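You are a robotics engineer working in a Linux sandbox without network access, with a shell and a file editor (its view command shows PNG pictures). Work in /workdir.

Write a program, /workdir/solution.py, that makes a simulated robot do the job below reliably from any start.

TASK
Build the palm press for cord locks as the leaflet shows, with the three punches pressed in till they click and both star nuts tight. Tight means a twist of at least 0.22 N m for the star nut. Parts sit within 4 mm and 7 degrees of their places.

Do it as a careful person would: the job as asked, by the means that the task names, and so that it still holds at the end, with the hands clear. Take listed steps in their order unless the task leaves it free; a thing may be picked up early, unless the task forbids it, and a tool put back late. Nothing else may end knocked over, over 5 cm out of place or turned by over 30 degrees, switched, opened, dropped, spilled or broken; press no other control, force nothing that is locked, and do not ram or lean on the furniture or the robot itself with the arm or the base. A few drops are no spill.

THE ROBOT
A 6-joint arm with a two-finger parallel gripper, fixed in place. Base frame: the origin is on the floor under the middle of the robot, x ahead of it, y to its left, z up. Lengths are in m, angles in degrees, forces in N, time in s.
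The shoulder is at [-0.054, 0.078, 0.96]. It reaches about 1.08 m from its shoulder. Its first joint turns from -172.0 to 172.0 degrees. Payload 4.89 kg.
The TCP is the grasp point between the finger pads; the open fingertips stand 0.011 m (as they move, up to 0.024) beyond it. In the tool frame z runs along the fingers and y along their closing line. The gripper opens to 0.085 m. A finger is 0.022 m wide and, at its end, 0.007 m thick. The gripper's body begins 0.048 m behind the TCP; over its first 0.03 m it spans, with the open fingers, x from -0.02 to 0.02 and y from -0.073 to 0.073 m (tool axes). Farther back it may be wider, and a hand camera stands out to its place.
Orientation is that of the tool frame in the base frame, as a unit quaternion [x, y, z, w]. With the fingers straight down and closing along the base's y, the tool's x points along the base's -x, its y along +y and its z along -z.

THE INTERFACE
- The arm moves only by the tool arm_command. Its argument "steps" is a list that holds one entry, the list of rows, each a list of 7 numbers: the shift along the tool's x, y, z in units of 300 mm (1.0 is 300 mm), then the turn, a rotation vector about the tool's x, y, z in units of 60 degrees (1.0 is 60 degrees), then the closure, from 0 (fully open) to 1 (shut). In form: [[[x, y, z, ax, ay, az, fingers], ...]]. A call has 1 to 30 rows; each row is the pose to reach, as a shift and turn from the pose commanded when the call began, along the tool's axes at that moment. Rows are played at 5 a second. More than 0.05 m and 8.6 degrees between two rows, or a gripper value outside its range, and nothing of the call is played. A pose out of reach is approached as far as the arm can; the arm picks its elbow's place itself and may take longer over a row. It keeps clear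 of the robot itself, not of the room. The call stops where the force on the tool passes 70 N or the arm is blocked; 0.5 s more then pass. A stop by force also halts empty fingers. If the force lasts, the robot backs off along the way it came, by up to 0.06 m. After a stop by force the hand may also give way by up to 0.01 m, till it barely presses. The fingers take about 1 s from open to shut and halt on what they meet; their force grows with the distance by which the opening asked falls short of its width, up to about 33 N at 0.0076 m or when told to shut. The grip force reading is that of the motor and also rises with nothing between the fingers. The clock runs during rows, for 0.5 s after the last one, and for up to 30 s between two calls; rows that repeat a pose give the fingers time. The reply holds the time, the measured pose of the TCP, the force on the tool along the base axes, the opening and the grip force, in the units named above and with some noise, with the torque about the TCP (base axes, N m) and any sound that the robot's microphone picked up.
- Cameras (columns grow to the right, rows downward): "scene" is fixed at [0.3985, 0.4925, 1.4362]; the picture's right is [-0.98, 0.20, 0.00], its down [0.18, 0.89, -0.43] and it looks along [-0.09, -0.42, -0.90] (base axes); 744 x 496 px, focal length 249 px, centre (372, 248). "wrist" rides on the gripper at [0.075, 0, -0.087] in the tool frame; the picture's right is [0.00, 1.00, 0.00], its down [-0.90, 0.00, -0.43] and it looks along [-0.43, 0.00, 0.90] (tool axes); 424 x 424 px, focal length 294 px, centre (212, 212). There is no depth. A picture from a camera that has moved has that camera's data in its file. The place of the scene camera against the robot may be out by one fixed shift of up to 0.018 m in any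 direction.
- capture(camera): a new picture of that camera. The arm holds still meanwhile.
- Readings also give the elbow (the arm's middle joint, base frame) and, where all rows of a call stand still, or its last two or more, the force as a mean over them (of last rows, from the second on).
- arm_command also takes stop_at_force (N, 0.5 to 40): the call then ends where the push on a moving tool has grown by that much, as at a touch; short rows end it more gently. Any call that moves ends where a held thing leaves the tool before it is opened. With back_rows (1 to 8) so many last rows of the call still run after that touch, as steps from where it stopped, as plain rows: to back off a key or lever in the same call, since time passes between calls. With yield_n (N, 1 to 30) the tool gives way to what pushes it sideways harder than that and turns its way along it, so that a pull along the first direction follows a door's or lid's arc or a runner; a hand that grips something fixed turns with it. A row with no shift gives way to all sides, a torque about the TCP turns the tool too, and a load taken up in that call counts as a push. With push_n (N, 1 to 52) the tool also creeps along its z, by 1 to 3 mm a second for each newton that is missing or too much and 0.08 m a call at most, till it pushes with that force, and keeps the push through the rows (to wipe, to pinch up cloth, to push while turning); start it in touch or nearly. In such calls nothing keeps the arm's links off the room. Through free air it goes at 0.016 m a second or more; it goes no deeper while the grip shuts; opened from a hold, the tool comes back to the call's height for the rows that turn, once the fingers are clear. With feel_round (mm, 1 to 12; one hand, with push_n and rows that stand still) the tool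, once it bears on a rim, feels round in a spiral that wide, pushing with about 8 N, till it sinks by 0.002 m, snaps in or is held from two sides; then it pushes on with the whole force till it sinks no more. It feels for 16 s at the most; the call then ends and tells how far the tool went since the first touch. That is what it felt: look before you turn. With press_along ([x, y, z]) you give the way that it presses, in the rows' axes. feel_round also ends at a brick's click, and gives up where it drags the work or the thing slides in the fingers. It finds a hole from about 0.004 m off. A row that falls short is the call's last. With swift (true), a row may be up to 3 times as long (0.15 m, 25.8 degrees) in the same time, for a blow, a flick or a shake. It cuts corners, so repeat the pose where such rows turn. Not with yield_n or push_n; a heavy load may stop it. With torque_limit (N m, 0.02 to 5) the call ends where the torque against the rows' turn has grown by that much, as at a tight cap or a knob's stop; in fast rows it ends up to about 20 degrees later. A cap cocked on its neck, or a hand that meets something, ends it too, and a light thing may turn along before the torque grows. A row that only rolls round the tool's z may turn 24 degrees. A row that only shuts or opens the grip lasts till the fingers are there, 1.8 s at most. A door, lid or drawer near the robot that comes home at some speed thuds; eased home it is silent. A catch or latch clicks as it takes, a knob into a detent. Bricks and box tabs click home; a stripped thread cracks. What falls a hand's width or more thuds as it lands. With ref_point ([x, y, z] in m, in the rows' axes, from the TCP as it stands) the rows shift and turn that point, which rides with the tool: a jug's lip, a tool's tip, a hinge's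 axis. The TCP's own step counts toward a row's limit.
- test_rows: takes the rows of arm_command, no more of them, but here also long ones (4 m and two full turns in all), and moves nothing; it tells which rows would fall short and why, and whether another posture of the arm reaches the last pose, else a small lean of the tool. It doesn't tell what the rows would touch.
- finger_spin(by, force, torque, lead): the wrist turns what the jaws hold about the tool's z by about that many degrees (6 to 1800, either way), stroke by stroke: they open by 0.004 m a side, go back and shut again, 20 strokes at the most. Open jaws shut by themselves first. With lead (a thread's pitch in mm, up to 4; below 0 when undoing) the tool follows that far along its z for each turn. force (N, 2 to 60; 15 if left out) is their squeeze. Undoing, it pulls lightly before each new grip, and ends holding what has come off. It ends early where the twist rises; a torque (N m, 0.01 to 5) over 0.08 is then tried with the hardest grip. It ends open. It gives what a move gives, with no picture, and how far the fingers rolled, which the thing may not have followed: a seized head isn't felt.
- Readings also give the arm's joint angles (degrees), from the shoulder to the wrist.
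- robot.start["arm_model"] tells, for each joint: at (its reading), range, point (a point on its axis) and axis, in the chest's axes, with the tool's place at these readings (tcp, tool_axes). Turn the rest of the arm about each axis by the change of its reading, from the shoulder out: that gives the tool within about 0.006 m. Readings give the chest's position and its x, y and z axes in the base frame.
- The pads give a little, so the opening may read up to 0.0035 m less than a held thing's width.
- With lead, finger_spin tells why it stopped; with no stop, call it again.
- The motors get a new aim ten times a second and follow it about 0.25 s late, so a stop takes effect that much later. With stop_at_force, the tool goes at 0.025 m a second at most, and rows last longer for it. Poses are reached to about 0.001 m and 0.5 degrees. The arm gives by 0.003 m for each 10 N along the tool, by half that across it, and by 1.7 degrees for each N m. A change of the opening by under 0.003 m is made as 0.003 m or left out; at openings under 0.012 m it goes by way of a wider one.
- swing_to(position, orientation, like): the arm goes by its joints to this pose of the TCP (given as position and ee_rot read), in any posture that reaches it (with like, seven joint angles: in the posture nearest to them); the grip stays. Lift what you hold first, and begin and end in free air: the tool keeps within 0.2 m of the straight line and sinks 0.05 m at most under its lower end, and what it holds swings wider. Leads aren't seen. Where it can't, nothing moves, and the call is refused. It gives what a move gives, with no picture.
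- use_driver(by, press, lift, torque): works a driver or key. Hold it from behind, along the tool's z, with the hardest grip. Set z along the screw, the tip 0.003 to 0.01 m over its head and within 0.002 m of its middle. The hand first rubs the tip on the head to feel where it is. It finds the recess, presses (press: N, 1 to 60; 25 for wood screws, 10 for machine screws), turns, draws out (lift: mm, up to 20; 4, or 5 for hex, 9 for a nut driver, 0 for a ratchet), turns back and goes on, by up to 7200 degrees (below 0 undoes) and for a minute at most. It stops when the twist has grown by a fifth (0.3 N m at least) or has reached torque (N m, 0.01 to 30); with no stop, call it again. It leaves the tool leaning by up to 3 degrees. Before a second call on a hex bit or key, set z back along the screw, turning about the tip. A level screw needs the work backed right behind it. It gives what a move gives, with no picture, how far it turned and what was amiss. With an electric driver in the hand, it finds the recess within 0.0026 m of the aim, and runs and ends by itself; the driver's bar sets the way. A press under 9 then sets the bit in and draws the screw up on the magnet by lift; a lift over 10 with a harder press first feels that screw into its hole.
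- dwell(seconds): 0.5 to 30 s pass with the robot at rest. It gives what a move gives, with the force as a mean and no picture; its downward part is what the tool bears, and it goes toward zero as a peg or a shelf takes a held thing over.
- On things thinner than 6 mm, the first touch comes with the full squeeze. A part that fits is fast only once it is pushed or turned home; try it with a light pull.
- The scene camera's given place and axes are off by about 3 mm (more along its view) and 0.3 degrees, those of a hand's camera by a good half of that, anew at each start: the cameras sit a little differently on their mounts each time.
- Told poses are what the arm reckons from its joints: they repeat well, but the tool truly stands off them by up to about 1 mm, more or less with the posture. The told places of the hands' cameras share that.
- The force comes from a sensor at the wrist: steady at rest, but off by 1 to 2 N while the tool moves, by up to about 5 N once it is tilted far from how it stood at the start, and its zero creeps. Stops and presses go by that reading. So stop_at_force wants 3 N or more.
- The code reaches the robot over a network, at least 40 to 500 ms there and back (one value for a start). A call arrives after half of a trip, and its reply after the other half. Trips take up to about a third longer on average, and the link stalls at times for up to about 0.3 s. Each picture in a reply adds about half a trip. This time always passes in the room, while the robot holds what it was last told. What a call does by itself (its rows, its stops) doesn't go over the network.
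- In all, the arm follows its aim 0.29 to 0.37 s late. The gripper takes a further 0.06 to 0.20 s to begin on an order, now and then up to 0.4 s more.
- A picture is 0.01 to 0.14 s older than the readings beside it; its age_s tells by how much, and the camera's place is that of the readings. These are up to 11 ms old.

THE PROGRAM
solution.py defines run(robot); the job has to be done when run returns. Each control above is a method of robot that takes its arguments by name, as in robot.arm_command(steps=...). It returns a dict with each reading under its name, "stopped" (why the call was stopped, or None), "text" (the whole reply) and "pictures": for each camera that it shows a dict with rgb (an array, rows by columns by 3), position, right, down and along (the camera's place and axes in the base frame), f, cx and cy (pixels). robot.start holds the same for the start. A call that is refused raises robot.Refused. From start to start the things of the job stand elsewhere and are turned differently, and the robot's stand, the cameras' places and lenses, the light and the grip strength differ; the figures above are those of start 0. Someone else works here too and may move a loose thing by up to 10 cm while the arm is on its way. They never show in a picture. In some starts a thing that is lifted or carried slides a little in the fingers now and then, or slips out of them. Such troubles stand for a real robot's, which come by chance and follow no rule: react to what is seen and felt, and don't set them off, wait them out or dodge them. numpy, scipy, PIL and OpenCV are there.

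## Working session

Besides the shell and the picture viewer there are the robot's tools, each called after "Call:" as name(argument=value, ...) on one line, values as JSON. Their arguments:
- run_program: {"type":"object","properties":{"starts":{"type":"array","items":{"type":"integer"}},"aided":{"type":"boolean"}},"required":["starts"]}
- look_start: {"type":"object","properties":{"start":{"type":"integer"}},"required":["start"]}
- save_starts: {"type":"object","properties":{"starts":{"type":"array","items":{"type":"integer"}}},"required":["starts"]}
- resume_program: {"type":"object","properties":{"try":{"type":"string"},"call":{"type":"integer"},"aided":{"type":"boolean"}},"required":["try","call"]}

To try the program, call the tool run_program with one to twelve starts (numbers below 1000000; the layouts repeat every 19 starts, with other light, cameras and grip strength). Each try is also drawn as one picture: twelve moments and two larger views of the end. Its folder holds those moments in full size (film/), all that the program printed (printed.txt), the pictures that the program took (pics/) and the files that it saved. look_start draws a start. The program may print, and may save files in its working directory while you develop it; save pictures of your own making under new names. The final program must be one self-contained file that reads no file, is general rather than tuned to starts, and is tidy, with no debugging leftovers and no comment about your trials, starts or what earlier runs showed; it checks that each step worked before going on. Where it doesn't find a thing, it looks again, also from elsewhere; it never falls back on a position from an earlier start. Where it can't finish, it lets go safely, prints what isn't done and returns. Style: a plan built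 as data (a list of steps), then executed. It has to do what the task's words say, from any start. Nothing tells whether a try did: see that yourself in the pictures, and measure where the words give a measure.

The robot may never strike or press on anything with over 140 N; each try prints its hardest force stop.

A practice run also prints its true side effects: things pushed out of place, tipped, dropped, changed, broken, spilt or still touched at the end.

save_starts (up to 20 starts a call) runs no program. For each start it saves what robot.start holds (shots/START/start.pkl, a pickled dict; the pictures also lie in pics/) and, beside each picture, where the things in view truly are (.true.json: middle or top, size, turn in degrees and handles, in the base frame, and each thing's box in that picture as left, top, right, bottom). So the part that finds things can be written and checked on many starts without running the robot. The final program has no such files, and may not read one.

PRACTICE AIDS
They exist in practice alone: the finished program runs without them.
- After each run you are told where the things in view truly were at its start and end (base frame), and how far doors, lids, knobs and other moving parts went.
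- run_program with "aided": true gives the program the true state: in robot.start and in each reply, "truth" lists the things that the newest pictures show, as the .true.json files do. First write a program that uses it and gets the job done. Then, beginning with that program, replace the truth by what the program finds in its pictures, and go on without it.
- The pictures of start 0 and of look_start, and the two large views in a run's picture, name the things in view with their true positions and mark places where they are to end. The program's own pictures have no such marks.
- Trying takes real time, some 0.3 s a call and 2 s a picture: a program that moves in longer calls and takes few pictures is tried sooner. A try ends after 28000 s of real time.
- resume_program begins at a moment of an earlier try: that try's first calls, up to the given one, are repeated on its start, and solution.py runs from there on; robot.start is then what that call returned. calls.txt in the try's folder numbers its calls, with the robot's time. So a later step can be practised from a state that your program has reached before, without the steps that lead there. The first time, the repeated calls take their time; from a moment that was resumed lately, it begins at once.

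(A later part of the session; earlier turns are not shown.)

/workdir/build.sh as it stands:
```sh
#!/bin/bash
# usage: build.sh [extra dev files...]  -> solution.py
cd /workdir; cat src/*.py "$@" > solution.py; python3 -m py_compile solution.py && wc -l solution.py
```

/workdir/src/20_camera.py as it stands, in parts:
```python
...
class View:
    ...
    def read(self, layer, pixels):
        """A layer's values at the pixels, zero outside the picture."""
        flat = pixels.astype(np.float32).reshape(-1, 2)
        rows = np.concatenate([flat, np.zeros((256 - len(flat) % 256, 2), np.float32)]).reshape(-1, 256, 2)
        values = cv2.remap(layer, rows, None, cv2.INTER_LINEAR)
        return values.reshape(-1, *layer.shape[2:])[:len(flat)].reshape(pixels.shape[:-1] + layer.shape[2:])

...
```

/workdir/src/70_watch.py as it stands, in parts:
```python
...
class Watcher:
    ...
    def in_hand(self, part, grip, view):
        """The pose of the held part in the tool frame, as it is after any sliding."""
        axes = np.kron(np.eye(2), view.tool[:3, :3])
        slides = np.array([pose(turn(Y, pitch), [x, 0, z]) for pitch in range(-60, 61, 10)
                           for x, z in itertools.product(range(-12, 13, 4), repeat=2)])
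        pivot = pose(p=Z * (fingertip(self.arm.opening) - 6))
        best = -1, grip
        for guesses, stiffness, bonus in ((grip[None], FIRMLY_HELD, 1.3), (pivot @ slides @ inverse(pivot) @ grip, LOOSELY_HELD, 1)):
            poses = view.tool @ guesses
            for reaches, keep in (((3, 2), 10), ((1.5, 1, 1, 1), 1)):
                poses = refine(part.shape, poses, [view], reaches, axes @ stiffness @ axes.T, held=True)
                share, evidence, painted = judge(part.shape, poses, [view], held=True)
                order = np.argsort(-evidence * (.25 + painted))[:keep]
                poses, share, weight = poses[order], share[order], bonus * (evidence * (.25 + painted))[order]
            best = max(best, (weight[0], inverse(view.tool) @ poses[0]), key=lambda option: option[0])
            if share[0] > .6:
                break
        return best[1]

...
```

```bash
cd /workdir && cat dev/log.py dev/brief.sh dev/see.py dev/only.py dev/tin.py; ls -la runs/017_start5 | head -30
```

```text
# ---- dev logging
import time as _t, pickle as _pk, os as _os
np.set_printoptions(suppress=True,precision=1,linewidth=200)
_S={'calls':0,'t0':_t.time(),'b':None,'pics':0}
_F=open('log.txt','w')
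def L(*a): print(f"[{_S['calls']}]",*a,file=_F,flush=True)
def _f(p): return f'{p.kind} {p.middle} t{angle(p.axis,Z):.0f} m{p.merit:.2f}'
def _wrap(cls,name,after=None,before=None):
    old=getattr(cls,name)
    def new(self,*a,**k):
        c=before(self,*a,**k) if before else None
        r=old(self,*a,**k)
        if after: after(self,r,c,*a,**k)
        return r
    setattr(cls,name,new); return new
def _note(s,r,c,reading,aim=None):
    _S['calls']+=1; t=[l for l in reading['text'].split('\n') if l.startswith('heard')]
    if t: L('   ',t)
    if reading['stopped'] and 'as much as was asked' not in reading['stopped'] and 'torque asked' not in reading['stopped']: L('    STOP',reading['stopped'][:150],s.tool[:3,3],s.force)
_wrap(Arm,'note',_note); _S['calls']=-1
_D=open('fits.pkl','wb')
def D(*a): _pk.dump(a,_D); _D.flush()
def _shoot(s,r,c): _S['calls']+=1; r.call=_S['calls']; _S['pics']+=1; D('view',r.call,r.tool,s.arm.opening,s.camera.mount)
_wrap(Watcher,'shoot',_shoot)
def _stock(s,r,c,views,centre,span,*a): L('stock',span,len(s.scene.parts),'missing',s.scene.missing(),[_f(p) for p in s.scene.loose() if p.merit<.42])
_wrap(Watcher,'take_stock',_stock)
_wrap(Watcher,'find_work',lambda s,r,c:L('base',s.scene.base.middle,'mount',s.camera.mount[:3,3],np.degrees(Rotation.from_matrix(s.camera.mount[:3,:3]).as_rotvec()).round(2).tolist(),f'{_t.process_time():.0f}s'))
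_wrap(Watcher,'examine',lambda s,r,c,p:L(' examine',_f(p),'moved',f'{np.linalg.norm(p.middle-c):.1f}','' if r else 'GONE',[v.call for v in p.views]),lambda s,p:p.middle.copy())
_wrap(Watcher,'confirm',lambda s,r,c,p:D('confirm',p.kind,p.pose,[_S['calls']]) or L(' confirm',p.middle-c,_S['j'],_tr(p.kind,p.pose),'' if r else 'GONE'),lambda s,p:p.middle.copy())
_r=refit
def refit(p,views,scene):
    r=_r(p,views,scene); D('refit',p.kind,r.pose,[v.call for v in views],r.merit); return r
_j=judge
def judge(*a,**k):
    r=_j(*a,**k); i=r[1].argmax(); _S['j']=f's{r[0][i]:.2f} p{r[2][i]:.2f}'; _S.setdefault('js',[]).append(_S['j']); return r
def _ih(s,r,c,p,g,v): D('held',p.kind,v.tool@r,[v.call],v.tool@g); L(' in hand',r[:3,3]-g[:3,3],np.degrees(Rotation.from_matrix(r[:3,:3]@g[:3,:3].T).as_rotvec()),_S['js'][1::2],f'w{s.arm.opening:.1f}',_tr(p.kind,v.tool@r))
_wrap(Watcher,'in_hand',_ih,lambda *a:_S.update(js=[]))
_wrap(Watcher,'locate',lambda s,r,c,g,v,*a:D('locate',g.kind,r,[w.call for w in v]) or L('  locate',g.kind,r[:3,3]-g.middle,np.degrees(Rotation.from_matrix(r[:3,:3]@g.pose[:3,:3].T).as_rotvec()).round(2).tolist()))
_wrap(Planner,'plan',lambda s,m,c,p,h:L(' plan',m and f'{"seat" if m.berth.entry else "park"} c{m.cost:.0f} lean {angle(m.tool[:3,2],-Z):.0f} w{m.hold.width}+{m.opening-m.hold.width:.0f} {_t.process_time()-c:.0f}s'),lambda *a:_t.process_time())
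_wrap(Builder,'pick',lambda s,r,c,p,m:L(' pick',r,f'w{s.arm.opening:.1f}'))
_wrap(Builder,'dropped',lambda s,r,c:r and L(' DROPPED'),lambda s:_S.setdefault('hits',[]).append((s.arm.tool@s.grip)[2,3]))
_wrap(Builder,'set_aside',None,lambda s:L(' SET ASIDE'))
_wrap(Builder,'make_room',None,lambda s,p:L(' MAKE ROOM'))
def _low(s,r,c,place,rise): L(' lower',r,f'rise {rise:.0f} calls {_S["calls"]-c} lean {angle(s.arm.tool[:3,2],-Z):.0f}','end',((s.arm.tool@s.grip)[:3,3]-place[:3,3]),'F',s.arm.force,'hits',[round(float(z-place[2,3]),1) for z in _S['hits'][:10]])
_wrap(Builder,'lower',_low,lambda *a:_S.update(hits=[]) or _S['calls'])
_wrap(Builder,'inspect',lambda s,r,c,p,at:L(' home' if r is not None and abs(r)<SEATS[p.kind].slack else ' NOT HOME',_f(p),'off',p.middle-s.home(p.kind,at)[:3,3],f'{angle(p.pose[:3,0],s.scene.base.pose[:3,0]):.1f}' if p.kind in BARS else ''))
_wrap(Builder,'centre_ram',None,lambda s:L(' CENTRE RAM'))
_wrap(Arm,'open_to',lambda s,r,c,w:_S.update(shut=s.opening) if w==0 else None)
_wrap(Builder,'grasp',lambda s,r,c,p,m,t:r or L(' grasp False',_S['shut']),lambda *a:_S.update(shut=None))
_wrap(Builder,'spin',lambda s,r,c:L(' spin',s.tight,s.arm.reading.get('fingers rolled'),f'{s.arm.tool[2,3]-c:.1f}'),lambda s:s.arm.tool[2,3])
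def _step(s,*a):
    L('STEP',*a,f'cpu {_t.process_time():.0f}s wall {_t.time()-_S["t0"]:.0f}s pics {_S["pics"]}')
    if s.scene: _pk.dump(dict(parts=[(p.kind,p.pose,p.merit,p.built) for p in s.scene.parts],board=s.scene.board.pose,base=s.scene.base.pose,rack=s.scene.rack.pose,mount=s.watcher.camera.mount,hues=s.watcher.camera.hues_seen.astype(np.float32),lens=s.watcher.lens,step=_S.setdefault('step',0)),open(f'state{_S["calls"]:04d}.pkl','wb'))
    if s.scene and not _os.path.exists('maps.pkl'): _pk.dump((s.scene.on_table,s.scene.bulky,s.scene.clutter.astype(np.float16)),open('maps.pkl','wb'))
    _S['step']=_S.get('step',0)+1
_new={getattr(Builder,n):_wrap(Builder,n,None,_step) for n in ('survey','fit','press')}
PLAN[:]=[(t,_new.get(a,a),*d) for t,a,*d in PLAN]
_NAME={'nest cup':'cup','stop collar':'collar','die spring':'spring','guide bush':'bush','punch':'punch','star nut':'nut','red ram bar':'ram','blue bridge':'bridge','push rod':'rod','press base':'base'}
def _tr(kind,T):
    c=[t for t in _S.get('truth') or [] if _NAME.get(t['name'])==kind]
    if not c: return ''
    t=min(c,key=lambda t:np.linalg.norm(1000*np.array(t['centre'])-T[:3,3])); return f"ERR{T[:3,3]-1000*np.array(t['centre'])} t{angle(T[:3,2],Z):.0f}/{t['tilt']}"
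class _Proxy:
    def __init__(s,robot): s._r=robot; s.start=robot.start
    def __getattr__(s,n): return getattr(s._r,n)
    def capture(s,**k): r=s._r.capture(**k); _S['truth']=r.get('truth'); return r
_RESUME=None
def _restore(robot):
    import glob
    d=glob.glob(f'/workdir/runs/{_RESUME[0]}')[0]; st=_pk.load(open(f'{d}/state{_RESUME[1]:04d}.pkl','rb'))
    start=_pk.load(open(d+'/start.pkl' if _os.path.exists(d+'/start.pkl') else f'/workdir/shots/{d.split("start")[-1]}/start.pkl','rb'))
    _pk.dump(start,open('start.pkl','wb')); robot.start={**start,**robot.dwell(seconds=.5),'pictures':start['pictures']}
    def restore(b):
        w=b.watcher; w.lens=st['lens']; w.camera.mount=st['mount']; w.camera.hues_seen=st['hues'].astype(float); w.surveys=1
        w.scene=sc=Scene(Thing('board',st['board']),Thing('rack',st['rack'],built=True),Thing('base',st['base'],built=True)); sc.parts=[Thing(*p) for p in st['parts']]
        sc.on_table,sc.bulky,c=_pk.load(open(d+'/maps.pkl','rb')); sc.clutter=c.astype(np.float32); w.planner=Planner(sc,b.arm.kinematics); b.arm.set_opening(b.arm.opening)
        _S['calls']=_RESUME[1]+1; _S['step']=st['step']
    PLAN[:]=[('restore',restore)]+PLAN[st['step']:][:_RESUME[2]]
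_run=run
def run(robot):
    import traceback
    robot=_Proxy(robot)
    if _RESUME: _restore(robot)
    else: _pk.dump({**robot.start,'pictures':{k:{a:b for a,b in v.items() if a!='rgb'} for k,v in robot.start['pictures'].items()}},open('start.pkl','wb'))
    try: _run(robot)
    except Exception: L(traceback.format_exc()); print(traceback.format_exc()[-600:])
    L('END',f'cpu {_t.process_time():.0f}s wall {_t.time()-_S["t0"]:.0f}s pics {_S["pics"]}')
#!/bin/bash
# brief.sh RUNDIR-prefix : the unusual lines of a log
for d in /workdir/runs/$1*; do echo "== $(basename $d)"; python3 - $d/log.txt <<'P'
import sys,re
out=[]; step=''
for l in open(sys.argv[1]):
    l=l.rstrip(); m=re.match(r'\[(\d+)\] STEP (\S* ?\S*) ',l)
    if m: step=f'[{m[1]}] {m[2]}'; continue
    odd=re.search(r'GONE|CENTRE|False|NOT HOME|DROP|ASIDE|ROOM|STOP|None|Traceback|Error|END|thud|crack|File',l) or ('stock' in l and ("missing {}" not in l or '520' not in l))
    m=re.search(r'lower True.*calls (\d+)',l); odd=odd or (m and int(m[1])>7)
    m=re.search(r'(examine|home).* m(\d\.\d+)',l); odd=odd or (m and float(m[2])<.42)
    if odd: out.append((step+' | ' if step else '    ')+re.sub(r' +',' ',l)[:170]); step=''
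print('\n'.join(out[:int(__import__('os').environ.get('N',22))]+(['   ...',out[-1]] if len(out)>int(__import__('os').environ.get('N',22)) else [])))
P
done
"""see.py RUN call[:kindfilter] ... -> view/a.png : crops with the fitted outlines"""
from lib import *
def records(run):
    out=[]
    with open(glob.glob(f'/workdir/runs/{run}*')[0]+'/fits.pkl','rb') as f:
        try:
            while True: out.append(pickle.load(f))
        except EOFError: return out
def rundir(run): return glob.glob(f'/workdir/runs/{run}*')[0]
class Run:
    def __init__(s,run):
        s.d=rundir(run); s.rec=records(run); s.cam=Camera(); s.V={r[1]:r for r in s.rec if r[0]=='view'}; s.cam.mount=list(s.V.values())[-1][4]
        st=sorted(glob.glob(s.d+'/state*.pkl'))
        if st: s.cam.hues_seen=pickle.load(open(st[-1],'rb'))['hues'].astype(float)
    def view(s,call):
        f=sorted(glob.glob(f'{s.d}/pics/*_wrist.png'),key=lambda x:int(os.path.basename(x).split('_')[0]))[-len(s.V):][list(s.V).index(call)]
        v=View(load(f),s.V[call][2],s.V[call][3],s.cam); v.call=call; return v
    def scene(s,call):
        st=pickle.load(open([f for f in sorted(glob.glob(s.d+'/state*.pkl')) if int(f[-8:-4])<=call][-1],'rb'))
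        sc=Scene(Thing('board',st['board']),Thing('rack',st['rack'],built=True),Thing('base',st['base'],built=True)); sc.parts=[Thing(*p) for p in st['parts']]
        sc.on_table,sc.bulky,sc.clutter=pickle.load(open(s.d+'/maps.pkl','rb')); sc.clutter=sc.clutter.astype(np.float32); return sc
if __name__=='__main__':
    R=Run(sys.argv[1]); ims=[]
    for a in sys.argv[2:]:
        call,*mode=a.split(':'); call=int(call); v=R.view(call); recs=[r for r in R.rec if r[0]!='view' and call in r[3]]
        if mode==['p']: ims.append(cv2.resize(painted(v),(400,400))); continue
        if mode==['r']: ims.append(cv2.resize(plain(v),(400,400))); continue
        small=[r for r in recs if r[0]!='locate']
        if mode or not small: im=overlay(v,[(r[1],r[2]) for r in recs],None,212,400,True)
        else:
            r=small[-1]; P=r[2][:3,3]; im=overlay(v,[(r[1],r[2]) for r in recs],P,min(212,v.f*(SHAPES[r[1]].reach+14)/np.linalg.norm(P-v.eye)),400,True)
        ims.append(cv2.putText(im,a,(5,15),0,.5,(255,255,0),1))
    sheet(ims,min(len(ims),3),'/workdir/view/a.png')
_RESUME=('016_start5',57,1); PECKS=PECKS[:3]; ATTEMPTS=1
"""re-run in_hand on logged first hover views"""
from see import *
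from types import SimpleNamespace as NS
for run in sys.argv[1:]:
    R=Run(run); last=None; out=[]
    for r in R.rec:
        if r[0]=='confirm': last=r
        if r[0]=='held' and last is not None:
            v=R.view(r[3][0]); g=inverse(v.tool)@r[4]; c=last[2]; k=r[1]
            if angle(c[:3,2],Z)<4.5 and k not in BARS: g=pose(swing(g[:3,2],R.V[last[3][0]][2][:3,:3].T@Z)@g[:3,:3],g[:3,3])
            w=NS(arm=NS(opening=R.V[v.call][3])); e=Watcher.in_hand(w,Thing(k,c),g,v); sh=judge(SHAPES[k],(v.tool@e)[None],[v],held=True)[0][0]
            A=np.kron(np.eye(2),v.tool[:3,:3]); f=(v.tool@e)[None]
            for i in range(3): f=refine(SHAPES[k],f,[v],(1.5,1,1,1),A@LOOSELY_HELD@A.T,held=True)
            f=inverse(v.tool)@f[0]; pit=lambda a:np.degrees(Rotation.from_matrix(a[:3,:3]@g[:3,:3].T).as_rotvec()[1])
            out.append(f'{k}{v.call} {(e-g)[[0,2],3].round(1).tolist()} {pit(e):.0f} s{sh:.2f} free {(f-g)[2,3]:.1f} {pit(f):.0f}'); last=None
    print(' | '.join(out[:18]))
total 5452
drwxr-xr-x  4 agent agent    4096 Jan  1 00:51 .
drwxr-xr-x 36 agent agent    4096 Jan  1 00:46 ..
-rw-r--r--  1 agent agent    2366 Jan  1  1970 calls.txt
drwxr-xr-x  2 agent agent    4096 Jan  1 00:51 film
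-rw-r--r--  1 agent agent 1607565 Jan  1  1970 film.png
-rw-r--r--  1 agent agent    7780 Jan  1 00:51 fits.pkl
-rw-r--r--  1 agent agent    1228 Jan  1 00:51 log.txt
-rw-r--r--  1 agent agent 2125794 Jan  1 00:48 maps.pkl
drwxr-xr-x  2 agent agent    4096 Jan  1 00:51 pics
-rw-r--r--  1 agent agent      88 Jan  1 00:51 printed.txt
-rw-r--r--  1 agent agent   96034 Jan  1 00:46 solution.py
-rw-r--r--  1 agent agent 1649102 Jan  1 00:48 start.pkl
-rw-r--r--  1 agent agent   60986 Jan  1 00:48 state0058.pkl
```

```bash
cd /workdir && cat runs/017_start5/log.txt; cat runs/017_start5/printed.txt; cat runs/016_start5/log.txt | cut -c1-220 | head -120
```

```text
[58] STEP cup 40 cpu 0s wall 106s pics 0
[63]  examine cup [626.9 611.3 755.8] t25 m0.74 moved 0.8  [60, 63]
[63]  plan seat c2 lean 10 w27.9+10 3s
[65]  confirm [ 0. -0. -0.] s0.68 p0.88 ERR[-0.1 -0.7  0.8] t24/25 
[68]  pick True w27.3
[70]  in hand [-3.7 -0.7  1.3] [-0.2 -3.4  0. ] ['s0.50 p0.65', 's0.76 p0.72'] w27.3 ERR[ 0.5  2.8 -2.9] t3/1
[72]  in hand [ 0.3 -0.1 -0.3] [-0.1  0.5  0. ] ['s0.80 p0.89'] w27.3 ERR[-1.8  1.7 -2. ] t1/3
[72]   locate base [0.  0.4 0.3] [-0.03, 0.01, 0.03]
[81]  lower False rise 2 calls 9 lean 12 end [-0.5  0.8 24.3] F [-0.1 -0.1  0.1] hits [5.3, 5.3, 5.0]
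[83]  in hand [ 0.1 -0.  -0.2] [-0.1  0.1  0. ] ['s0.79 p0.88'] w27.3 ERR[-2.   1.6 -2.6] t0/2
[83]   locate base [0.  0.4 0.3] [-0.01, 0.0, 0.05]
[92]  lower False rise 2 calls 9 lean 12 end [-0.4  0.7 23.5] F [-0.5 -0.2  0.1] hits [5.4, 5.7, 5.4]
[94]  in hand [ 0.1  0.  -0.1] [-0. -0.  0.] ['s0.80 p0.88'] w27.3 ERR[-2.   1.3 -2.4] t0/2
[94]   locate base [-0.1  0.4  0.1] [-0.01, 0.01, 0.02]
[103]  lower False rise 2 calls 9 lean 12 end [ 0.5  0.7 24.1] F [-0.5 -0.1 -0.2] hits [5.7, 5.7, 5.7]
[106]  in hand [-0.1 -0.   0.2] [-0.   0.5  0. ] ['s0.67 p0.82'] w27.3 ERR[ 2.4 -2.2 -2.3] t1/3
[110] END cpu 5s wall 260s pics 8
Stopped: no cup could be brought to its place. Not done: put a nest cup into its pocket
[0] STEP cpu 0s wall 0s pics 0
[20] stock 520 17 missing {} []
[20] stock 520 17 missing {} []
[20] base [680.1 249.3 748.9] mount [-2.2 -0.3  0.2] [-0.03, 0.05, -0.11] 37s
[20] STEP cup 0 cpu 37s wall 58s pics 10
[24]  examine cup [772.  579.6 760.3] t1 m0.73 moved 0.7  [22, 24]
[24]  plan seat c3 lean 1 w27.9+10 2s
[26]  confirm [-0. -0. -0.] s0.72 p0.81 
[29]  pick True w27.5
[31]  in hand [ 0.1 -0.8  0.9] [ 0.3 -0.6  0. ] ['s0.75 p0.77'] w27.5
[31]   locate base [-0.1  0.1  0.3] [0.04, -0.07, 0.11]
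[32]  lower True rise 2 calls 1 lean 1 end [ 0.1 -0.1  1.9] F [0.3 0.1 0.9]
[38]   locate base [-0.1  0.1  0.8] [0.04, 0.02, 0.03]
[38]  home cup [680.5 249.9 769.6] t0 m0.72 off [ 0.5  0.6 -0.5]
[38] STEP cup -40 cpu 41s wall 101s pics 16
[42]  examine cup [805.1 515.5 759.9] t0 m0.76 moved 0.4  [40, 42]
[42]  plan seat c2 lean 0 w27.9+10 1s
[45]  confirm [-0.1  0.1  0. ] s0.81 p0.88 
[48]  pick True w26.9
[50]  in hand [-1.2 -0.8  0.4] [-0.  -1.2 -0. ] ['s0.74 p0.62'] w26.9
[50]   locate base [0.1 0.3 0.1] [0.06, 0.0, 0.02]
[51]  lower True rise 2 calls 1 lean 1 end [0.3 0.4 2.3] F [1.9 1.2 1.4]
[57]   locate base [0.  0.1 0.4] [-0.06, -0.09, 0.01]
[57]  home cup [679.5 208.9 769.6] t0 m0.70 off [-0.6 -0.4 -0.5]
[57] STEP cup 40 cpu 43s wall 137s pics 22
[62]  examine cup [626.8 611.3 755.9] t25 m0.73 moved 0.8  [59, 62]
[62]  plan seat c2 lean 10 w27.9+10 4s
[64]  confirm [-0. -0. -0.] s0.68 p0.87 
[67]  pick True w27.3
[69]  in hand [-3.9 -0.6  2.5] [-0.1 -3.   0. ] ['s0.52 p0.67', 's0.72 p0.72'] w27.3
[71]  in hand [ 0.5 -0.1 -0.8] [-0.1 -0.4  0. ] ['s0.80 p0.89'] w27.3
[71]   locate base [-0.   0.4  0. ] [-0.03, 0.0, 0.02]
[182]  lower False rise 2 calls 111 lean 12 end [ 1.   1.8 24.4] F [-0.1 -0.1  0. ]
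[184]  in hand [ 0.1  0.  -0.5] [-0.   0.4  0. ] ['s0.80 p0.89'] w27.3
[184]   locate base [0.  0.4 0.2] [-0.02, 0.02, 0.04]
[295]  lower False rise 2 calls 111 lean 12 end [ 2.   1.7 24.3] F [-0.3 -0.6  0.4]
[297]  in hand [ 0.1 -0.  -0.3] [-0.1  0.3  0. ] ['s0.81 p0.89'] w27.3
[297]   locate base [0.  0.3 0.1] [-0.03, 0.0, 0.02]
[361]  lower True rise 2 calls 64 lean 12 end [-0.7  2.   1. ] F [ 0.  -0.1  1. ]
[368]   locate base [ 0.2 -0.   0.7] [-0.02, 0.0, 0.04]
[368]  home cup [680.7 289.  769.4] t0 m0.73 off [ 0.6 -0.4 -0.7]
[368] STEP collar -78 cpu 50s wall 1044s pics 31
[373]  examine collar [706.1 576.4 754.9] t0 m0.85 moved 0.3  [370, 373]
[373]  plan seat c2 lean 0 w28.8+10 1s
[376]  confirm [ 0.  -0.  -0.1] s0.85 p0.97 
[379]  pick True w28.3
[382]  in hand [-0.7 -0.8  0.3] [ 0.1 -0.3 -0. ] ['s0.80 p0.88'] w28.3
[382]   locate base [ 0.3 -0.1 -0. ] [-0.02, -0.02, -0.04]
[384]  lower True rise 64 calls 2 lean 0 end [-0.1  0.4 85.8] F [-0.6  0.3 -0.1]
[390]   locate base [0.3 0.4 0.5] [-0.02, -0.02, 0.07]
[390]  home collar [679.9 171.7 772.6] t0 m0.81 off [-0.1  0.4  0.2]
[390] STEP collar 78 cpu 52s wall 1119s pics 37
[395]  examine collar [667.2 417.4 755.2] t2 m0.81 moved 0.9  [393, 395]
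[395]  plan seat c2 lean 2 w28.8+10 2s
[397]  confirm [ 0.   0.1 -0.1] s0.78 p0.91 
[400]  pick True w28.8
[402]  in hand [-0.1 -0.9  0.5] [ 0.  -1.8  0. ] ['s0.81 p0.93'] w28.8
[402]   locate base [0.4 0.2 0.3] [0.02, -0.02, 0.05]
[410]  lower True rise 64 calls 8 lean 2 end [ 0.1  0.7 63.5] F [0.1 0.5 0.2]
[417]   locate base [0.2 0.  0.3] [-0.02, -0.01, 0.07]
[417]  home collar [680.1 327.9 772.7] t0 m0.83 off [-0.   0.6  0.3]
[417] STEP spring -78 cpu 56s wall 1205s pics 43
[422]  examine spring [584.2 386.2 765.3] t0 m0.58 moved 1.9  [420, 422]
[422]  plan seat c1 lean 0 w25+10 4s
[424]  confirm [-0.1  0.1 -0.3] s0.54 p0.86 
[427]  pick True w24.4
[429]  in hand [-0.4 -0.5  0.4] [-0.2  0.   0. ] ['s0.52 p0.87', 's0.55 p0.90'] w24.4
[429]   locate base [ 0.3 -0.2 -0.1] [0.01, -0.02, 0.02]
[431]  lower True rise 37 calls 2 lean 0 end [ 0.8  0.1 33.4] F [-0.3  0.3 -0.1]
[438]   locate base [0.1 0.1 0.7] [-0.06, 0.0, 0.01]
[438]  NOT HOME spring [679.9 173.2 793.2] t2 m0.63 off [-0.1  1.8 -2.7]
[442]  examine spring [680.4 172.3 794.8] t2 m0.59 moved 1.8  [440, 442]
[442]  plan seat c1 lean 29 w25+10 2s
[445]  confirm [ 0.1 -0.2  0.1] s0.53 p0.79 
[448]  pick True w25.6
[451]  in hand [-6.7 -0.3  4.2] [ 0.  10.7 -0. ] ['s0.53 p0.65', 's0.60 p0.53'] w25.6
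[453]  in hand [ 0.2 -0.4  0.2] [-0.   0.9  0. ] ['s0.57 p0.54', 's0.61 p0.46'] w25.6
[453]   locate base [-0.2 -0.4  0.2] [-0.01, 0.01, -0.05]
[564]  lower False rise 0 calls 111 lean 41 end [  1.9   2.4 128.2] F [-0.3  2.  -0.5]
[567]  in hand [-0.5  0.2  1.2] [ -0.  -38.3   0. ] ['s0.54 p0.61', 's0.54 p0.58'] w24.4
[570]  in hand [ 6.6  0.3 -1.9] [ 0.2 -8.8  0. ] ['s0.51 p0.73', 's0.61 p0.73'] w24.4
[572]  in hand [-5.5 -0.4  7.5] [ 0.  10.5  0. ] ['s0.60 p0.64', 's0.59 p0.64'] w24.4
[575]  in hand [ 0.6  0.1 -0.6] [-0.1  0.8  0. ] ['s0.57 p0.90', 's0.57 p0.89'] w24.4
[582]  examine spring [578.9 437.5 763.2] t1 m0.48 moved 12.2  [580, 582]
[582]  plan seat c1 lean 1 w25+10 4s
[584]  confirm [ 0.1 -0.2 -0.2] s0.46 p0.83 
[587]  pick True w25.6
[589]  in hand [-0.4 -0.6 -3.9] [ 0. -2. -0.] ['s0.57 p0.85', 's0.63 p0.91'] w25.6
[591]  in hand [-0.3 -0.1  0.4] [ 0.1 -1.8  0. ] ['s0.68 p0.82'] w25.6
[591]   locate base [0.8 0.6 0.2] [-0.02, -0.03, 0.19]
[595]  lower True rise 46 calls 4 lean 4 end [ 0.3  0.4 45. ] F [-0.9  0.6  0.6]
[602]   locate base [0.9 0.5 0.7] [0.05, 0.01, 0.12]
[602]  home spring [678.5 170.7 794.8] t0 m0.63 off [-1.5 -0.6 -1.1]
[602] STEP spring 78 cpu 75s wall 1832s pics 65
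[607]  examine spring [731.  422.1 765.3] t3 m0.64 moved 1.5  [605, 607]
[607]  plan seat c1 lean 3 w25+10 4s
[609]  confirm [ 0.  0. -0.] s0.49 p0.88 
[612]  pick True w25.2
[614]  in hand [-0.1 -0.6 -0.3] [-0.3 -1.7 -0. ] ['s0.55 p0.72', 's0.62 p0.73'] w25.2
[614]   locate base [0.4 0.3 0. ] [-0.01, 0.01, 0.12]
[616]  lower True rise 37 calls 2 lean 2 end [ 0.1 -0.3 33.8] F [-0.7  0.8  0.7]
[622]   locate base [0.7 0.6 0.5] [0.01, 0.0, 0.15]
[622]  home spring [681.3 328.7 793.5] t0 m0.67 off [ 1.1  1.3 -2.4]
[622] STEP ram 0 cpu 81s wall 1889s pics 71
[626]  examine ram [580.6 249.4 755.7] t0 m0.85 moved 1.1  [624, 626]
[626]  plan seat c1 lean 0 w38+10 0s
[629]  confirm [-0.   0.1 -0.1] s0.82 p0.97 
[632]  pick True w38.0
[634]  in hand [-0.4 -0.9  0.2] [ 0.  0. -0.] ['s0.83 p0.96'] w38.0
[634]   locate base [-0.8  0.6 -0.5] [0.04, 0.09, 0.36]
[637]  lower True rise 0 calls 3 lean 0 end [ 0.1 -0.1  1.5] F [-0.6  0.9 -1.3]
[643]   locate base [0.8 0.5 0.3] [-0.05, -0.02, 0.13]
[643]  home ram [678.3 248.6 820.1] t0 m0.90 off [-1.8 -0.7  0. ]
[643] STEP bush -78 cpu 84s wall 1948s pics 77
[647]  examine bush [686.6  93.8 758.9] t2 m0.76 moved 0.7  [645, 647]
[647]  plan seat c0 lean 2 w27+10 0s
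[650]  confirm [-0.1 -0.   0.1] s0.68 p0.92 
[653]  pick True w27.3
[655]  in hand [ 0.4 -0.8  0.2] [-0.2 -1.3 -0. ] ['s0.74 p0.39'] w27.3
[655]   locate base [0.9 0.3 0.2] [-0.03, -0.01, 0.14]
```

```bash
cd /workdir && python3 - <<'E'
import re
p='src/70_watch.py'; s=open(p).read()
s=s.replace("""            if share[0] > .6:
                break
""","""            if share[0] > min(.6, .75 * part.merit):
                break
""")
open(p,'w').write(s)
E
sed -i 's/Thing(k,c),g,v/Thing(k,c,mer),g,v/; s/if r\[0\]==.confirm.: last=r/if r[0]=="refit": mer=r[4]\n        if r[0]=="confirm": last=r/' dev/tin.py
./build.sh && cd dev && export OMP_NUM_THREADS=1 OPENBLAS_NUM_THREADS=1 && timeout 500 python3 tin.py 016_start5 016_start15; cd ..; ./build.sh dev/log.py
```

```text
1810 solution.py
cup31 [0.6, 0.0] -0 s0.78 free 0.1 -1 | cup50 [-0.9, -0.0] -0 s0.78 free -0.3 -1 | cup69 [-2.0, -0.0] -0 s0.68 free -0.8 -2 | collar382 [-0.5, 0.0] -0 s0.82 free 0.3 -0 | collar402 [0.2, 0.0] -0 s0.84 free 0.0 0 | spring429 [-0.2, 0.0] 0 s0.53 free 0.1 0 | spring451 [-0.0, 0.0] 0 s0.53 free 1.1 0 | spring589 [-0.5, 0.0] -0 s0.55 free -0.1 -1 | spring614 [-0.1, 0.0] -0 s0.53 free 0.9 -2 | ram634 [-0.5, 0.2] 0 s0.87 free 0.3 0 | bush655 [0.6, 0.0] 0 s0.75 free -0.0 -1 | bush675 [0.2, 0.0] -0 s0.72 free 1.3 -1 | bush705 [-0.9, -0.1] -0 s0.78 free -0.4 -1 | bush752 [-0.0, -0.0] -0 s0.69 free -0.3 -1 | bush777 [-0.4, -0.0] -0 s0.71 free 0.1 1 | bush799 [-0.3, -0.0] -0 s0.72 free 0.1 -0 | bush819 [-0.2, -0.0] -0 s0.70 free 0.4 -1 | bush839 [-0.0, 0.0] -0 s0.67 free 1.8 -3
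cup31 [0.5, -0.0] -0 s0.78 free -0.4 -0 | cup86 [-0.1, -0.1] -0 s0.73 free -1.7 -1 | cup104 [0.4, -0.1] -0 s0.77 free -0.9 -1 | collar123 [0.3, -0.0] -0 s0.75 free -0.2 -3 | collar143 [-0.6, -0.1] -0 s0.80 free -1.1 -1 | spring176 [-0.4, 0.0] -0 s0.51 free 0.9 -1 | spring195 [-0.1, 0.0] -0 s0.54 free 0.3 -3 | ram214 [0.0, -0.7] -0 s0.84 free -1.0 -0 | bush235 [-0.1, 0.0] -0 s0.71 free 0.2 -3 | bush280 [-2.4, 8.4] 2 s0.73 free 7.5 2 | bush297 [0.1, -0.0] -0 s0.73 free -0.7 -1 | punch318 [0.7, -0.0] -0 s0.78 free -0.9 -3 | punch343 [0.8, 0.0] 0 s0.59 free -2.0 2 | punch362 [0.1, -0.0] -0 s0.77 free -1.3 0 | punch387 [0.6, 0.0] 0 s0.68 free 0.5 0 | punch403 [0.7, 0.0] -0 s0.78 free -0.4 -1 | bridge427 [0.1, 0.2] -0 s0.85 free 0.4 -0 | nut464 [-0.7, -0.1] -0 s0.66 free -1.5 -0
1899 solution.py
```

Call:
run_program(starts=[47,52,50,39,43], aided=true)

```text
start 47: the program ran to its end; ended at 1614 s after 505 calls; force stops 0; side effects: none; picture: runs/018_start47/film.png
truly, at the start (base frame, m): red ram bar middle [0.485, 0.338, 0.752], turned 88.0 degrees; blue bridge middle [0.748, 0.271, 0.755], turned 76.0 degrees; nest cup middle [0.469, 0.494, 0.754], turned 90.0 degrees; nest cup middle [0.594, 0.462, 0.76], turned 102.0 degrees; nest cup middle [0.81, 0.419, 0.751], turned -165.0 degrees; stop collar middle [0.601, 0.536, 0.754], turned -95.0 degrees; die spring middle [0.595, 0.382, 0.767], turned 38.0 degrees; guide bush middle [0.649, 0.073, 0.759], turned -117.0 degrees; stop collar middle [0.491, 0.59, 0.753], turned 126.0 degrees; die spring middle [0.65, 0.421, 0.767], turned -111.0 degrees; guide bush middle [0.61, -0.124, 0.753], turned -177.0 degrees; push rod middle [0.489, -0.048, 0.783], turned 11.0 degrees; punch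 middle [0.769, 0.134, 0.754], turned 9.0 degrees; punch middle [0.722, 0.135, 0.758], turned -174.0 degrees; punch middle [0.758, 0.003, 0.757], turned -24.0 degrees; star nut middle [0.5, 0.034, 0.757], turned 107.0 degrees
truly, at the end (base frame, m): red ram bar middle [0.629, 0.251, 0.82], turned 90.0 degrees; blue bridge middle [0.629, 0.251, 0.873], turned 90.0 degrees; nest cup middle [0.629, 0.29, 0.77], turned 16.0 degrees; nest cup middle [0.629, 0.25, 0.77], turned -137.0 degrees; nest cup middle [0.629, 0.21, 0.77], turned -45.0 degrees; stop collar middle [0.629, 0.172, 0.772], turned -1.0 degrees; die spring middle [0.629, 0.327, 0.796], turned -69.0 degrees; guide bush middle [0.63, 0.328, 0.825], turned -25.0 degrees; stop collar middle [0.629, 0.328, 0.772], turned -153.0 degrees; die spring middle [0.631, 0.171, 0.796], turned -98.0 degrees; guide bush middle [0.63, 0.172, 0.825], turned -166.0 degrees; push rod middle [0.63, 0.251, 0.879], turned 107.0 degrees; punch middle [0.629, 0.211, 0.82], turned 129.0 degrees; punch middle [0.629, 0.291, 0.82], turned -88.0 degrees; punch middle [0.629, 0.251, 0.82], turned 79.0 degrees; star nut middle [0.63, 0.172, 0.887], turned 129.0 degrees
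The press is built.

start 52: the program ran to its end; ended at 754 s after 318 calls; force stops 0; side effects: none; picture: runs/018_start52/film.png
truly, at the start (base frame, m): red ram bar middle [0.63, 0.3, 0.755], turned -90.0 degrees; blue bridge middle [0.864, 0.457, 0.755], turned -87.0 degrees; nest cup middle [0.762, 0.515, 0.76], turned 70.0 degrees; nest cup middle [0.753, 0.462, 0.76], turned -27.0 degrees; nest cup middle [0.877, 0.201, 0.755], turned -24.0 degrees; stop collar middle [0.694, 0.559, 0.754], turned -114.0 degrees; die spring middle [0.562, 0.605, 0.752], turned -88.0 degrees; guide bush middle [0.729, 0.11, 0.759], turned 81.0 degrees; stop collar middle [0.689, 0.611, 0.754], turned 114.0 degrees; die spring middle [0.741, 0.613, 0.767], turned 26.0 degrees; guide bush middle [0.571, -0.041, 0.753], turned 94.0 degrees; push rod middle [0.694, 0.006, 0.792], turned 107.0 degrees; punch middle [0.933, 0.342, 0.749], turned 75.0 degrees; punch middle [0.882, 0.13, 0.749], turned -139.0 degrees; punch middle [0.847, 0.034, 0.758], turned -60.0 degrees; star nut middle [0.624, 0.07, 0.757], turned -116.0 degrees
truly, at the end (base frame, m): red ram bar middle [0.731, 0.301, 0.82], turned -91.0 degrees; blue bridge middle [0.864, 0.457, 0.755], turned -86.0 degrees; nest cup middle [0.731, 0.299, 0.77], turned -167.0 degrees; nest cup middle [0.73, 0.259, 0.77], turned 93.0 degrees; nest cup middle [0.731, 0.34, 0.77], turned 59.0 degrees; stop collar middle [0.73, 0.223, 0.772], turned -21.0 degrees; die spring middle [0.728, 0.378, 0.796], turned -33.0 degrees; guide bush middle [0.73, 0.222, 0.825], turned 167.0 degrees; stop collar middle [0.73, 0.378, 0.772], turned -160.0 degrees; guide bush middle [0.571, -0.041, 0.753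], turned 94.0 degrees; push rod middle [0.694, 0.006, 0.792], turned 107.0 degrees; punch middle [0.933, 0.342, 0.749], turned 75.0 degrees; punch middle [0.882, 0.13, 0.749], turned -141.0 degrees; punch middle [0.846, 0.033, 0.758], turned -105.0 degrees; star nut middle [0.624, 0.07, 0.757], turned -116.0 degrees; star nut middle [0.756, 0.013, 0.757], turned -87.0 degrees
^^^^^^^^^^
  File "solution.py", line 933, in find_parts
    found.append(best_fit(kind, pose(turns, point - turns @ shape.mark), near, scene))
                 ~~~~~~~~^^^^^^^^^^^^^^^^^^^^^^^^^^^^^^^^^^^^^^^^^^^^^^^^^^^^^^^^^^^^
  File "solution.py", line 886, in best_fit
    poses, fit = scan(shape, poses, views, screens=screens)
                 ~~~~^^^^^^^^^^^^^^^^^^^^^^^^^^^^^^^^^^^^^^
  File "solution.py", line 500, in scan
    windows = windows[cells // (2 * half + 1), cells % (2 * half + 1)].reshape(len(cells), 2, -1)
ValueError: cannot reshape array of size 0 into shape (0,2,newaxis)

start 50: the program ran to its end; ended at 663 s after 280 calls; force stops 0; side effects: none; picture: runs/018_start50/film.png
truly, at the start (base frame, m): red ram bar middle [0.58, 0.25, 0.755], turned -90.0 degrees; blue bridge middle [0.78, 0.25, 0.755], turned -90.0 degrees; nest cup middle [0.58, 0.574, 0.76], turned 178.0 degrees; nest cup middle [0.548, 0.381, 0.76], turned 5.0 degrees; nest cup middle [0.865, 0.401, 0.751], turned 53.0 degrees; stop collar middle [0.702, 0.535, 0.754], turned -153.0 degrees; die spring middle [0.702, 0.453, 0.767], turned -10.0 degrees; guide bush middle [0.498, 0.023, 0.75], turned 15.0 degrees; stop collar middle [0.662, 0.588, 0.754], turned 123.0 degrees; die spring middle [0.638, 0.488, 0.767], turned 80.0 degrees; guide bush middle [0.649, -0.019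, 0.759], turned -40.0 degrees; push rod middle [0.645, -0.143, 0.754], turned -16.0 degrees; punch middle [0.858, 0.271, 0.749], turned 122.0 degrees; punch middle [0.82, 0.019, 0.754], turned -10.0 degrees; punch middle [0.849, 0.132, 0.749], turned 76.0 degrees; star nut middle [0.598, 0.118, 0.757], turned -11.0 degrees
truly, at the end (base frame, m): red ram bar middle [0.681, 0.249, 0.82], turned -90.0 degrees; blue bridge middle [0.78, 0.25, 0.755], turned -90.0 degrees; nest cup middle [0.68, 0.25, 0.77], turned -90.0 degrees; nest cup middle [0.68, 0.29, 0.77], turned -42.0 degrees; nest cup middle [0.681, 0.21, 0.77], turned 170.0 degrees; stop collar middle [0.68, 0.328, 0.772], turned -52.0 degrees; die spring middle [0.68, 0.171, 0.796], turned -101.0 degrees; guide bush middle [0.498, 0.023, 0.75], turned 15.0 degrees; stop collar middle [0.68, 0.172, 0.772], turned -147.0 degrees; die spring middle [0.681, 0.329, 0.796], turned -78.0 degrees; guide bush middle [0.68, 0.172, 0.825], turned 43.0 degrees; push rod middle [0.645, -0.143, 0.754], turned -16.0 degrees; punch middle [0.858, 0.271, 0.749], turned 122.0 degrees; punch middle [0.82, 0.02, 0.753], turned 3.0 degrees; punch middle [0.849, 0.132, 0.749], turned 76.0 degrees; star nut middle [0.598, 0.118, 0.757], turned -11.0 degrees
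Stopped: no bush could be brought to its place. Not done: put a guide bush into the ram; put a punch into the ram; press that punch till it clicks; put a punch into the ram; press that punch till it clicks; put a punch into the ram; press that punch till it clicks; lay the bridge onto the posts; screw a star nut tight; screw a star nut tight; put the push rod through the bridge

start 39: the program ran to its end; ended at 1201 s after 492 calls; force stops 0; side effects: pressed on yard door with the arm or base; picture: runs/018_start39/film.png
truly, at the start (base frame, m): red ram bar middle [0.68, 0.3, 0.755], turned -90.0 degrees; blue bridge middle [0.941, 0.087, 0.752], turned -124.0 degrees; nest cup middle [0.67, 0.663, 0.755], turned 120.0 degrees; nest cup middle [0.826, 0.48, 0.76], turned -36.0 degrees; nest cup middle [0.995, 0.25, 0.751], turned 25.0 degrees; stop collar middle [0.742, 0.633, 0.754], turned -10.0 degrees; die spring middle [0.76, 0.546, 0.767], turned -69.0 degrees; guide bush middle [0.802, 0.163, 0.759], turned 144.0 degrees; stop collar middle [0.684, 0.571, 0.754], turned -54.0 degrees; die spring middle [0.872, 0.629, 0.767], turned 126.0 degrees; guide bush middle [0.759, -0.044, 0.759], turned -24.0 degrees; push rod middle [0.76, 0.017, 0.792], turned -104.0 degrees; punch middle [0.906, 0.341, 0.758], turned -5.0 degrees; punch middle [0.961, 0.339, 0.749], turned -153.0 degrees; punch middle [0.85, 0.03, 0.765], turned -90.0 degrees; star nut middle [0.674, 0.005, 0.757], turned -165.0 degrees
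truly, at the end (base frame, m): red ram bar middle [0.781, 0.299, 0.82], turned -90.0 degrees; blue bridge middle [0.942, 0.087, 0.752], turned -124.0 degrees; nest cup middle [0.78, 0.261, 0.77], turned -105.0 degrees; nest cup middle [0.781, 0.34, 0.77], turned 71.0 degrees; nest cup middle [0.781, 0.299, 0.77], turned 116.0 degrees; stop collar middle [0.78, 0.222, 0.772], turned 165.0 degrees; die spring middle [0.78, 0.22, 0.796], turned 152.0 degrees; guide bush middle [0.78, 0.378, 0.825], turned -120.0 degrees; stop collar middle [0.781, 0.378, 0.772], turned 23.0 degrees; die spring middle [0.78, 0.378, 0.796], turned 50.0 degrees; guide bush middle [0.78, 0.222, 0.825], turned 101.0 degrees; push rod middle [0.76, 0.017, 0.792], turned -103.0 degrees; punch middle [0.781, 0.299, 0.82], turned 179.0 degrees; punch middle [0.681, -0.1, 0.749], turned 34.0 degrees; punch middle [0.85, 0.03, 0.765], turned -90.0 degrees; star nut middle [0.674, 0.005, 0.757], turned -165.0 degrees
Stopped: no punch could be brought to its place. Not done: put a punch into the ram; press that punch till it clicks; put a punch into the ram; press that punch till it clicks; lay the bridge onto the posts; screw a star nut tight; screw a star nut tight; put the push rod through the bridge

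start 43: the program ran to its end; ended at 1477 s after 455 calls; force stops 0; side effects: none; picture: runs/018_start43/film.png
truly, at the start (base frame, m): red ram bar middle [0.58, 0.25, 0.755], turned -90.0 degrees; blue bridge middle [0.846, 0.344, 0.753], turned 139.0 degrees; nest cup middle [0.772, 0.58, 0.76], turned 36.0 degrees; nest cup middle [0.627, 0.612, 0.755], turned -67.0 degrees; nest cup middle [0.805, 0.516, 0.76], turned 45.0 degrees; stop collar middle [0.667, 0.418, 0.754], turned 180.0 degrees; die spring middle [0.584, 0.387, 0.767], turned -75.0 degrees; guide bush middle [0.584, 0.081, 0.759], turned -148.0 degrees; stop collar middle [0.706, 0.577, 0.754], turned -132.0 degrees; die spring middle [0.73, 0.423, 0.767], turned 63.0 degrees; guide bush middle [0.686, 0.094, 0.759], turned 175.0 degrees; push rod middle [0.75, -0.07, 0.792], turned -90.0 degrees; punch middle [0.882, 0.158, 0.749], turned 18.0 degrees; punch middle [0.764, 0.169, 0.758], turned 7.0 degrees; punch middle [0.853, 0.036, 0.749], turned 120.0 degrees; star nut middle [0.644, -0.111, 0.752], turned -113.0 degrees
truly, at the end (base frame, m): red ram bar middle [0.681, 0.249, 0.82], turned -90.0 degrees; blue bridge middle [0.68, 0.25, 0.873], turned 90.0 degrees; nest cup middle [0.68, 0.289, 0.77], turned -159.0 degrees; nest cup middle [0.681, 0.209, 0.77], turned 101.0 degrees; nest cup middle [0.681, 0.249, 0.77], turned 165.0 degrees; stop collar middle [0.681, 0.327, 0.772], turned -94.0 degrees; die spring middle [0.681, 0.171, 0.796], turned 98.0 degrees; guide bush middle [0.681, 0.328, 0.825], turned -57.0 degrees; stop collar middle [0.68, 0.172, 0.772], turned -46.0 degrees; die spring middle [0.682, 0.327, 0.796], turned 107.0 degrees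; guide bush middle [0.68, 0.172, 0.825], turned -102.0 degrees; push rod middle [0.679, 0.25, 0.879], turned -8.0 degrees; punch middle [0.681, 0.289, 0.82], turned -163.0 degrees; punch middle [0.681, 0.249, 0.82], turned 148.0 degrees; punch middle [0.681, 0.209, 0.82], turned 80.0 degrees; star nut middle [0.68, 0.172, 0.887], turned -52.0 degrees
The press is built.
```

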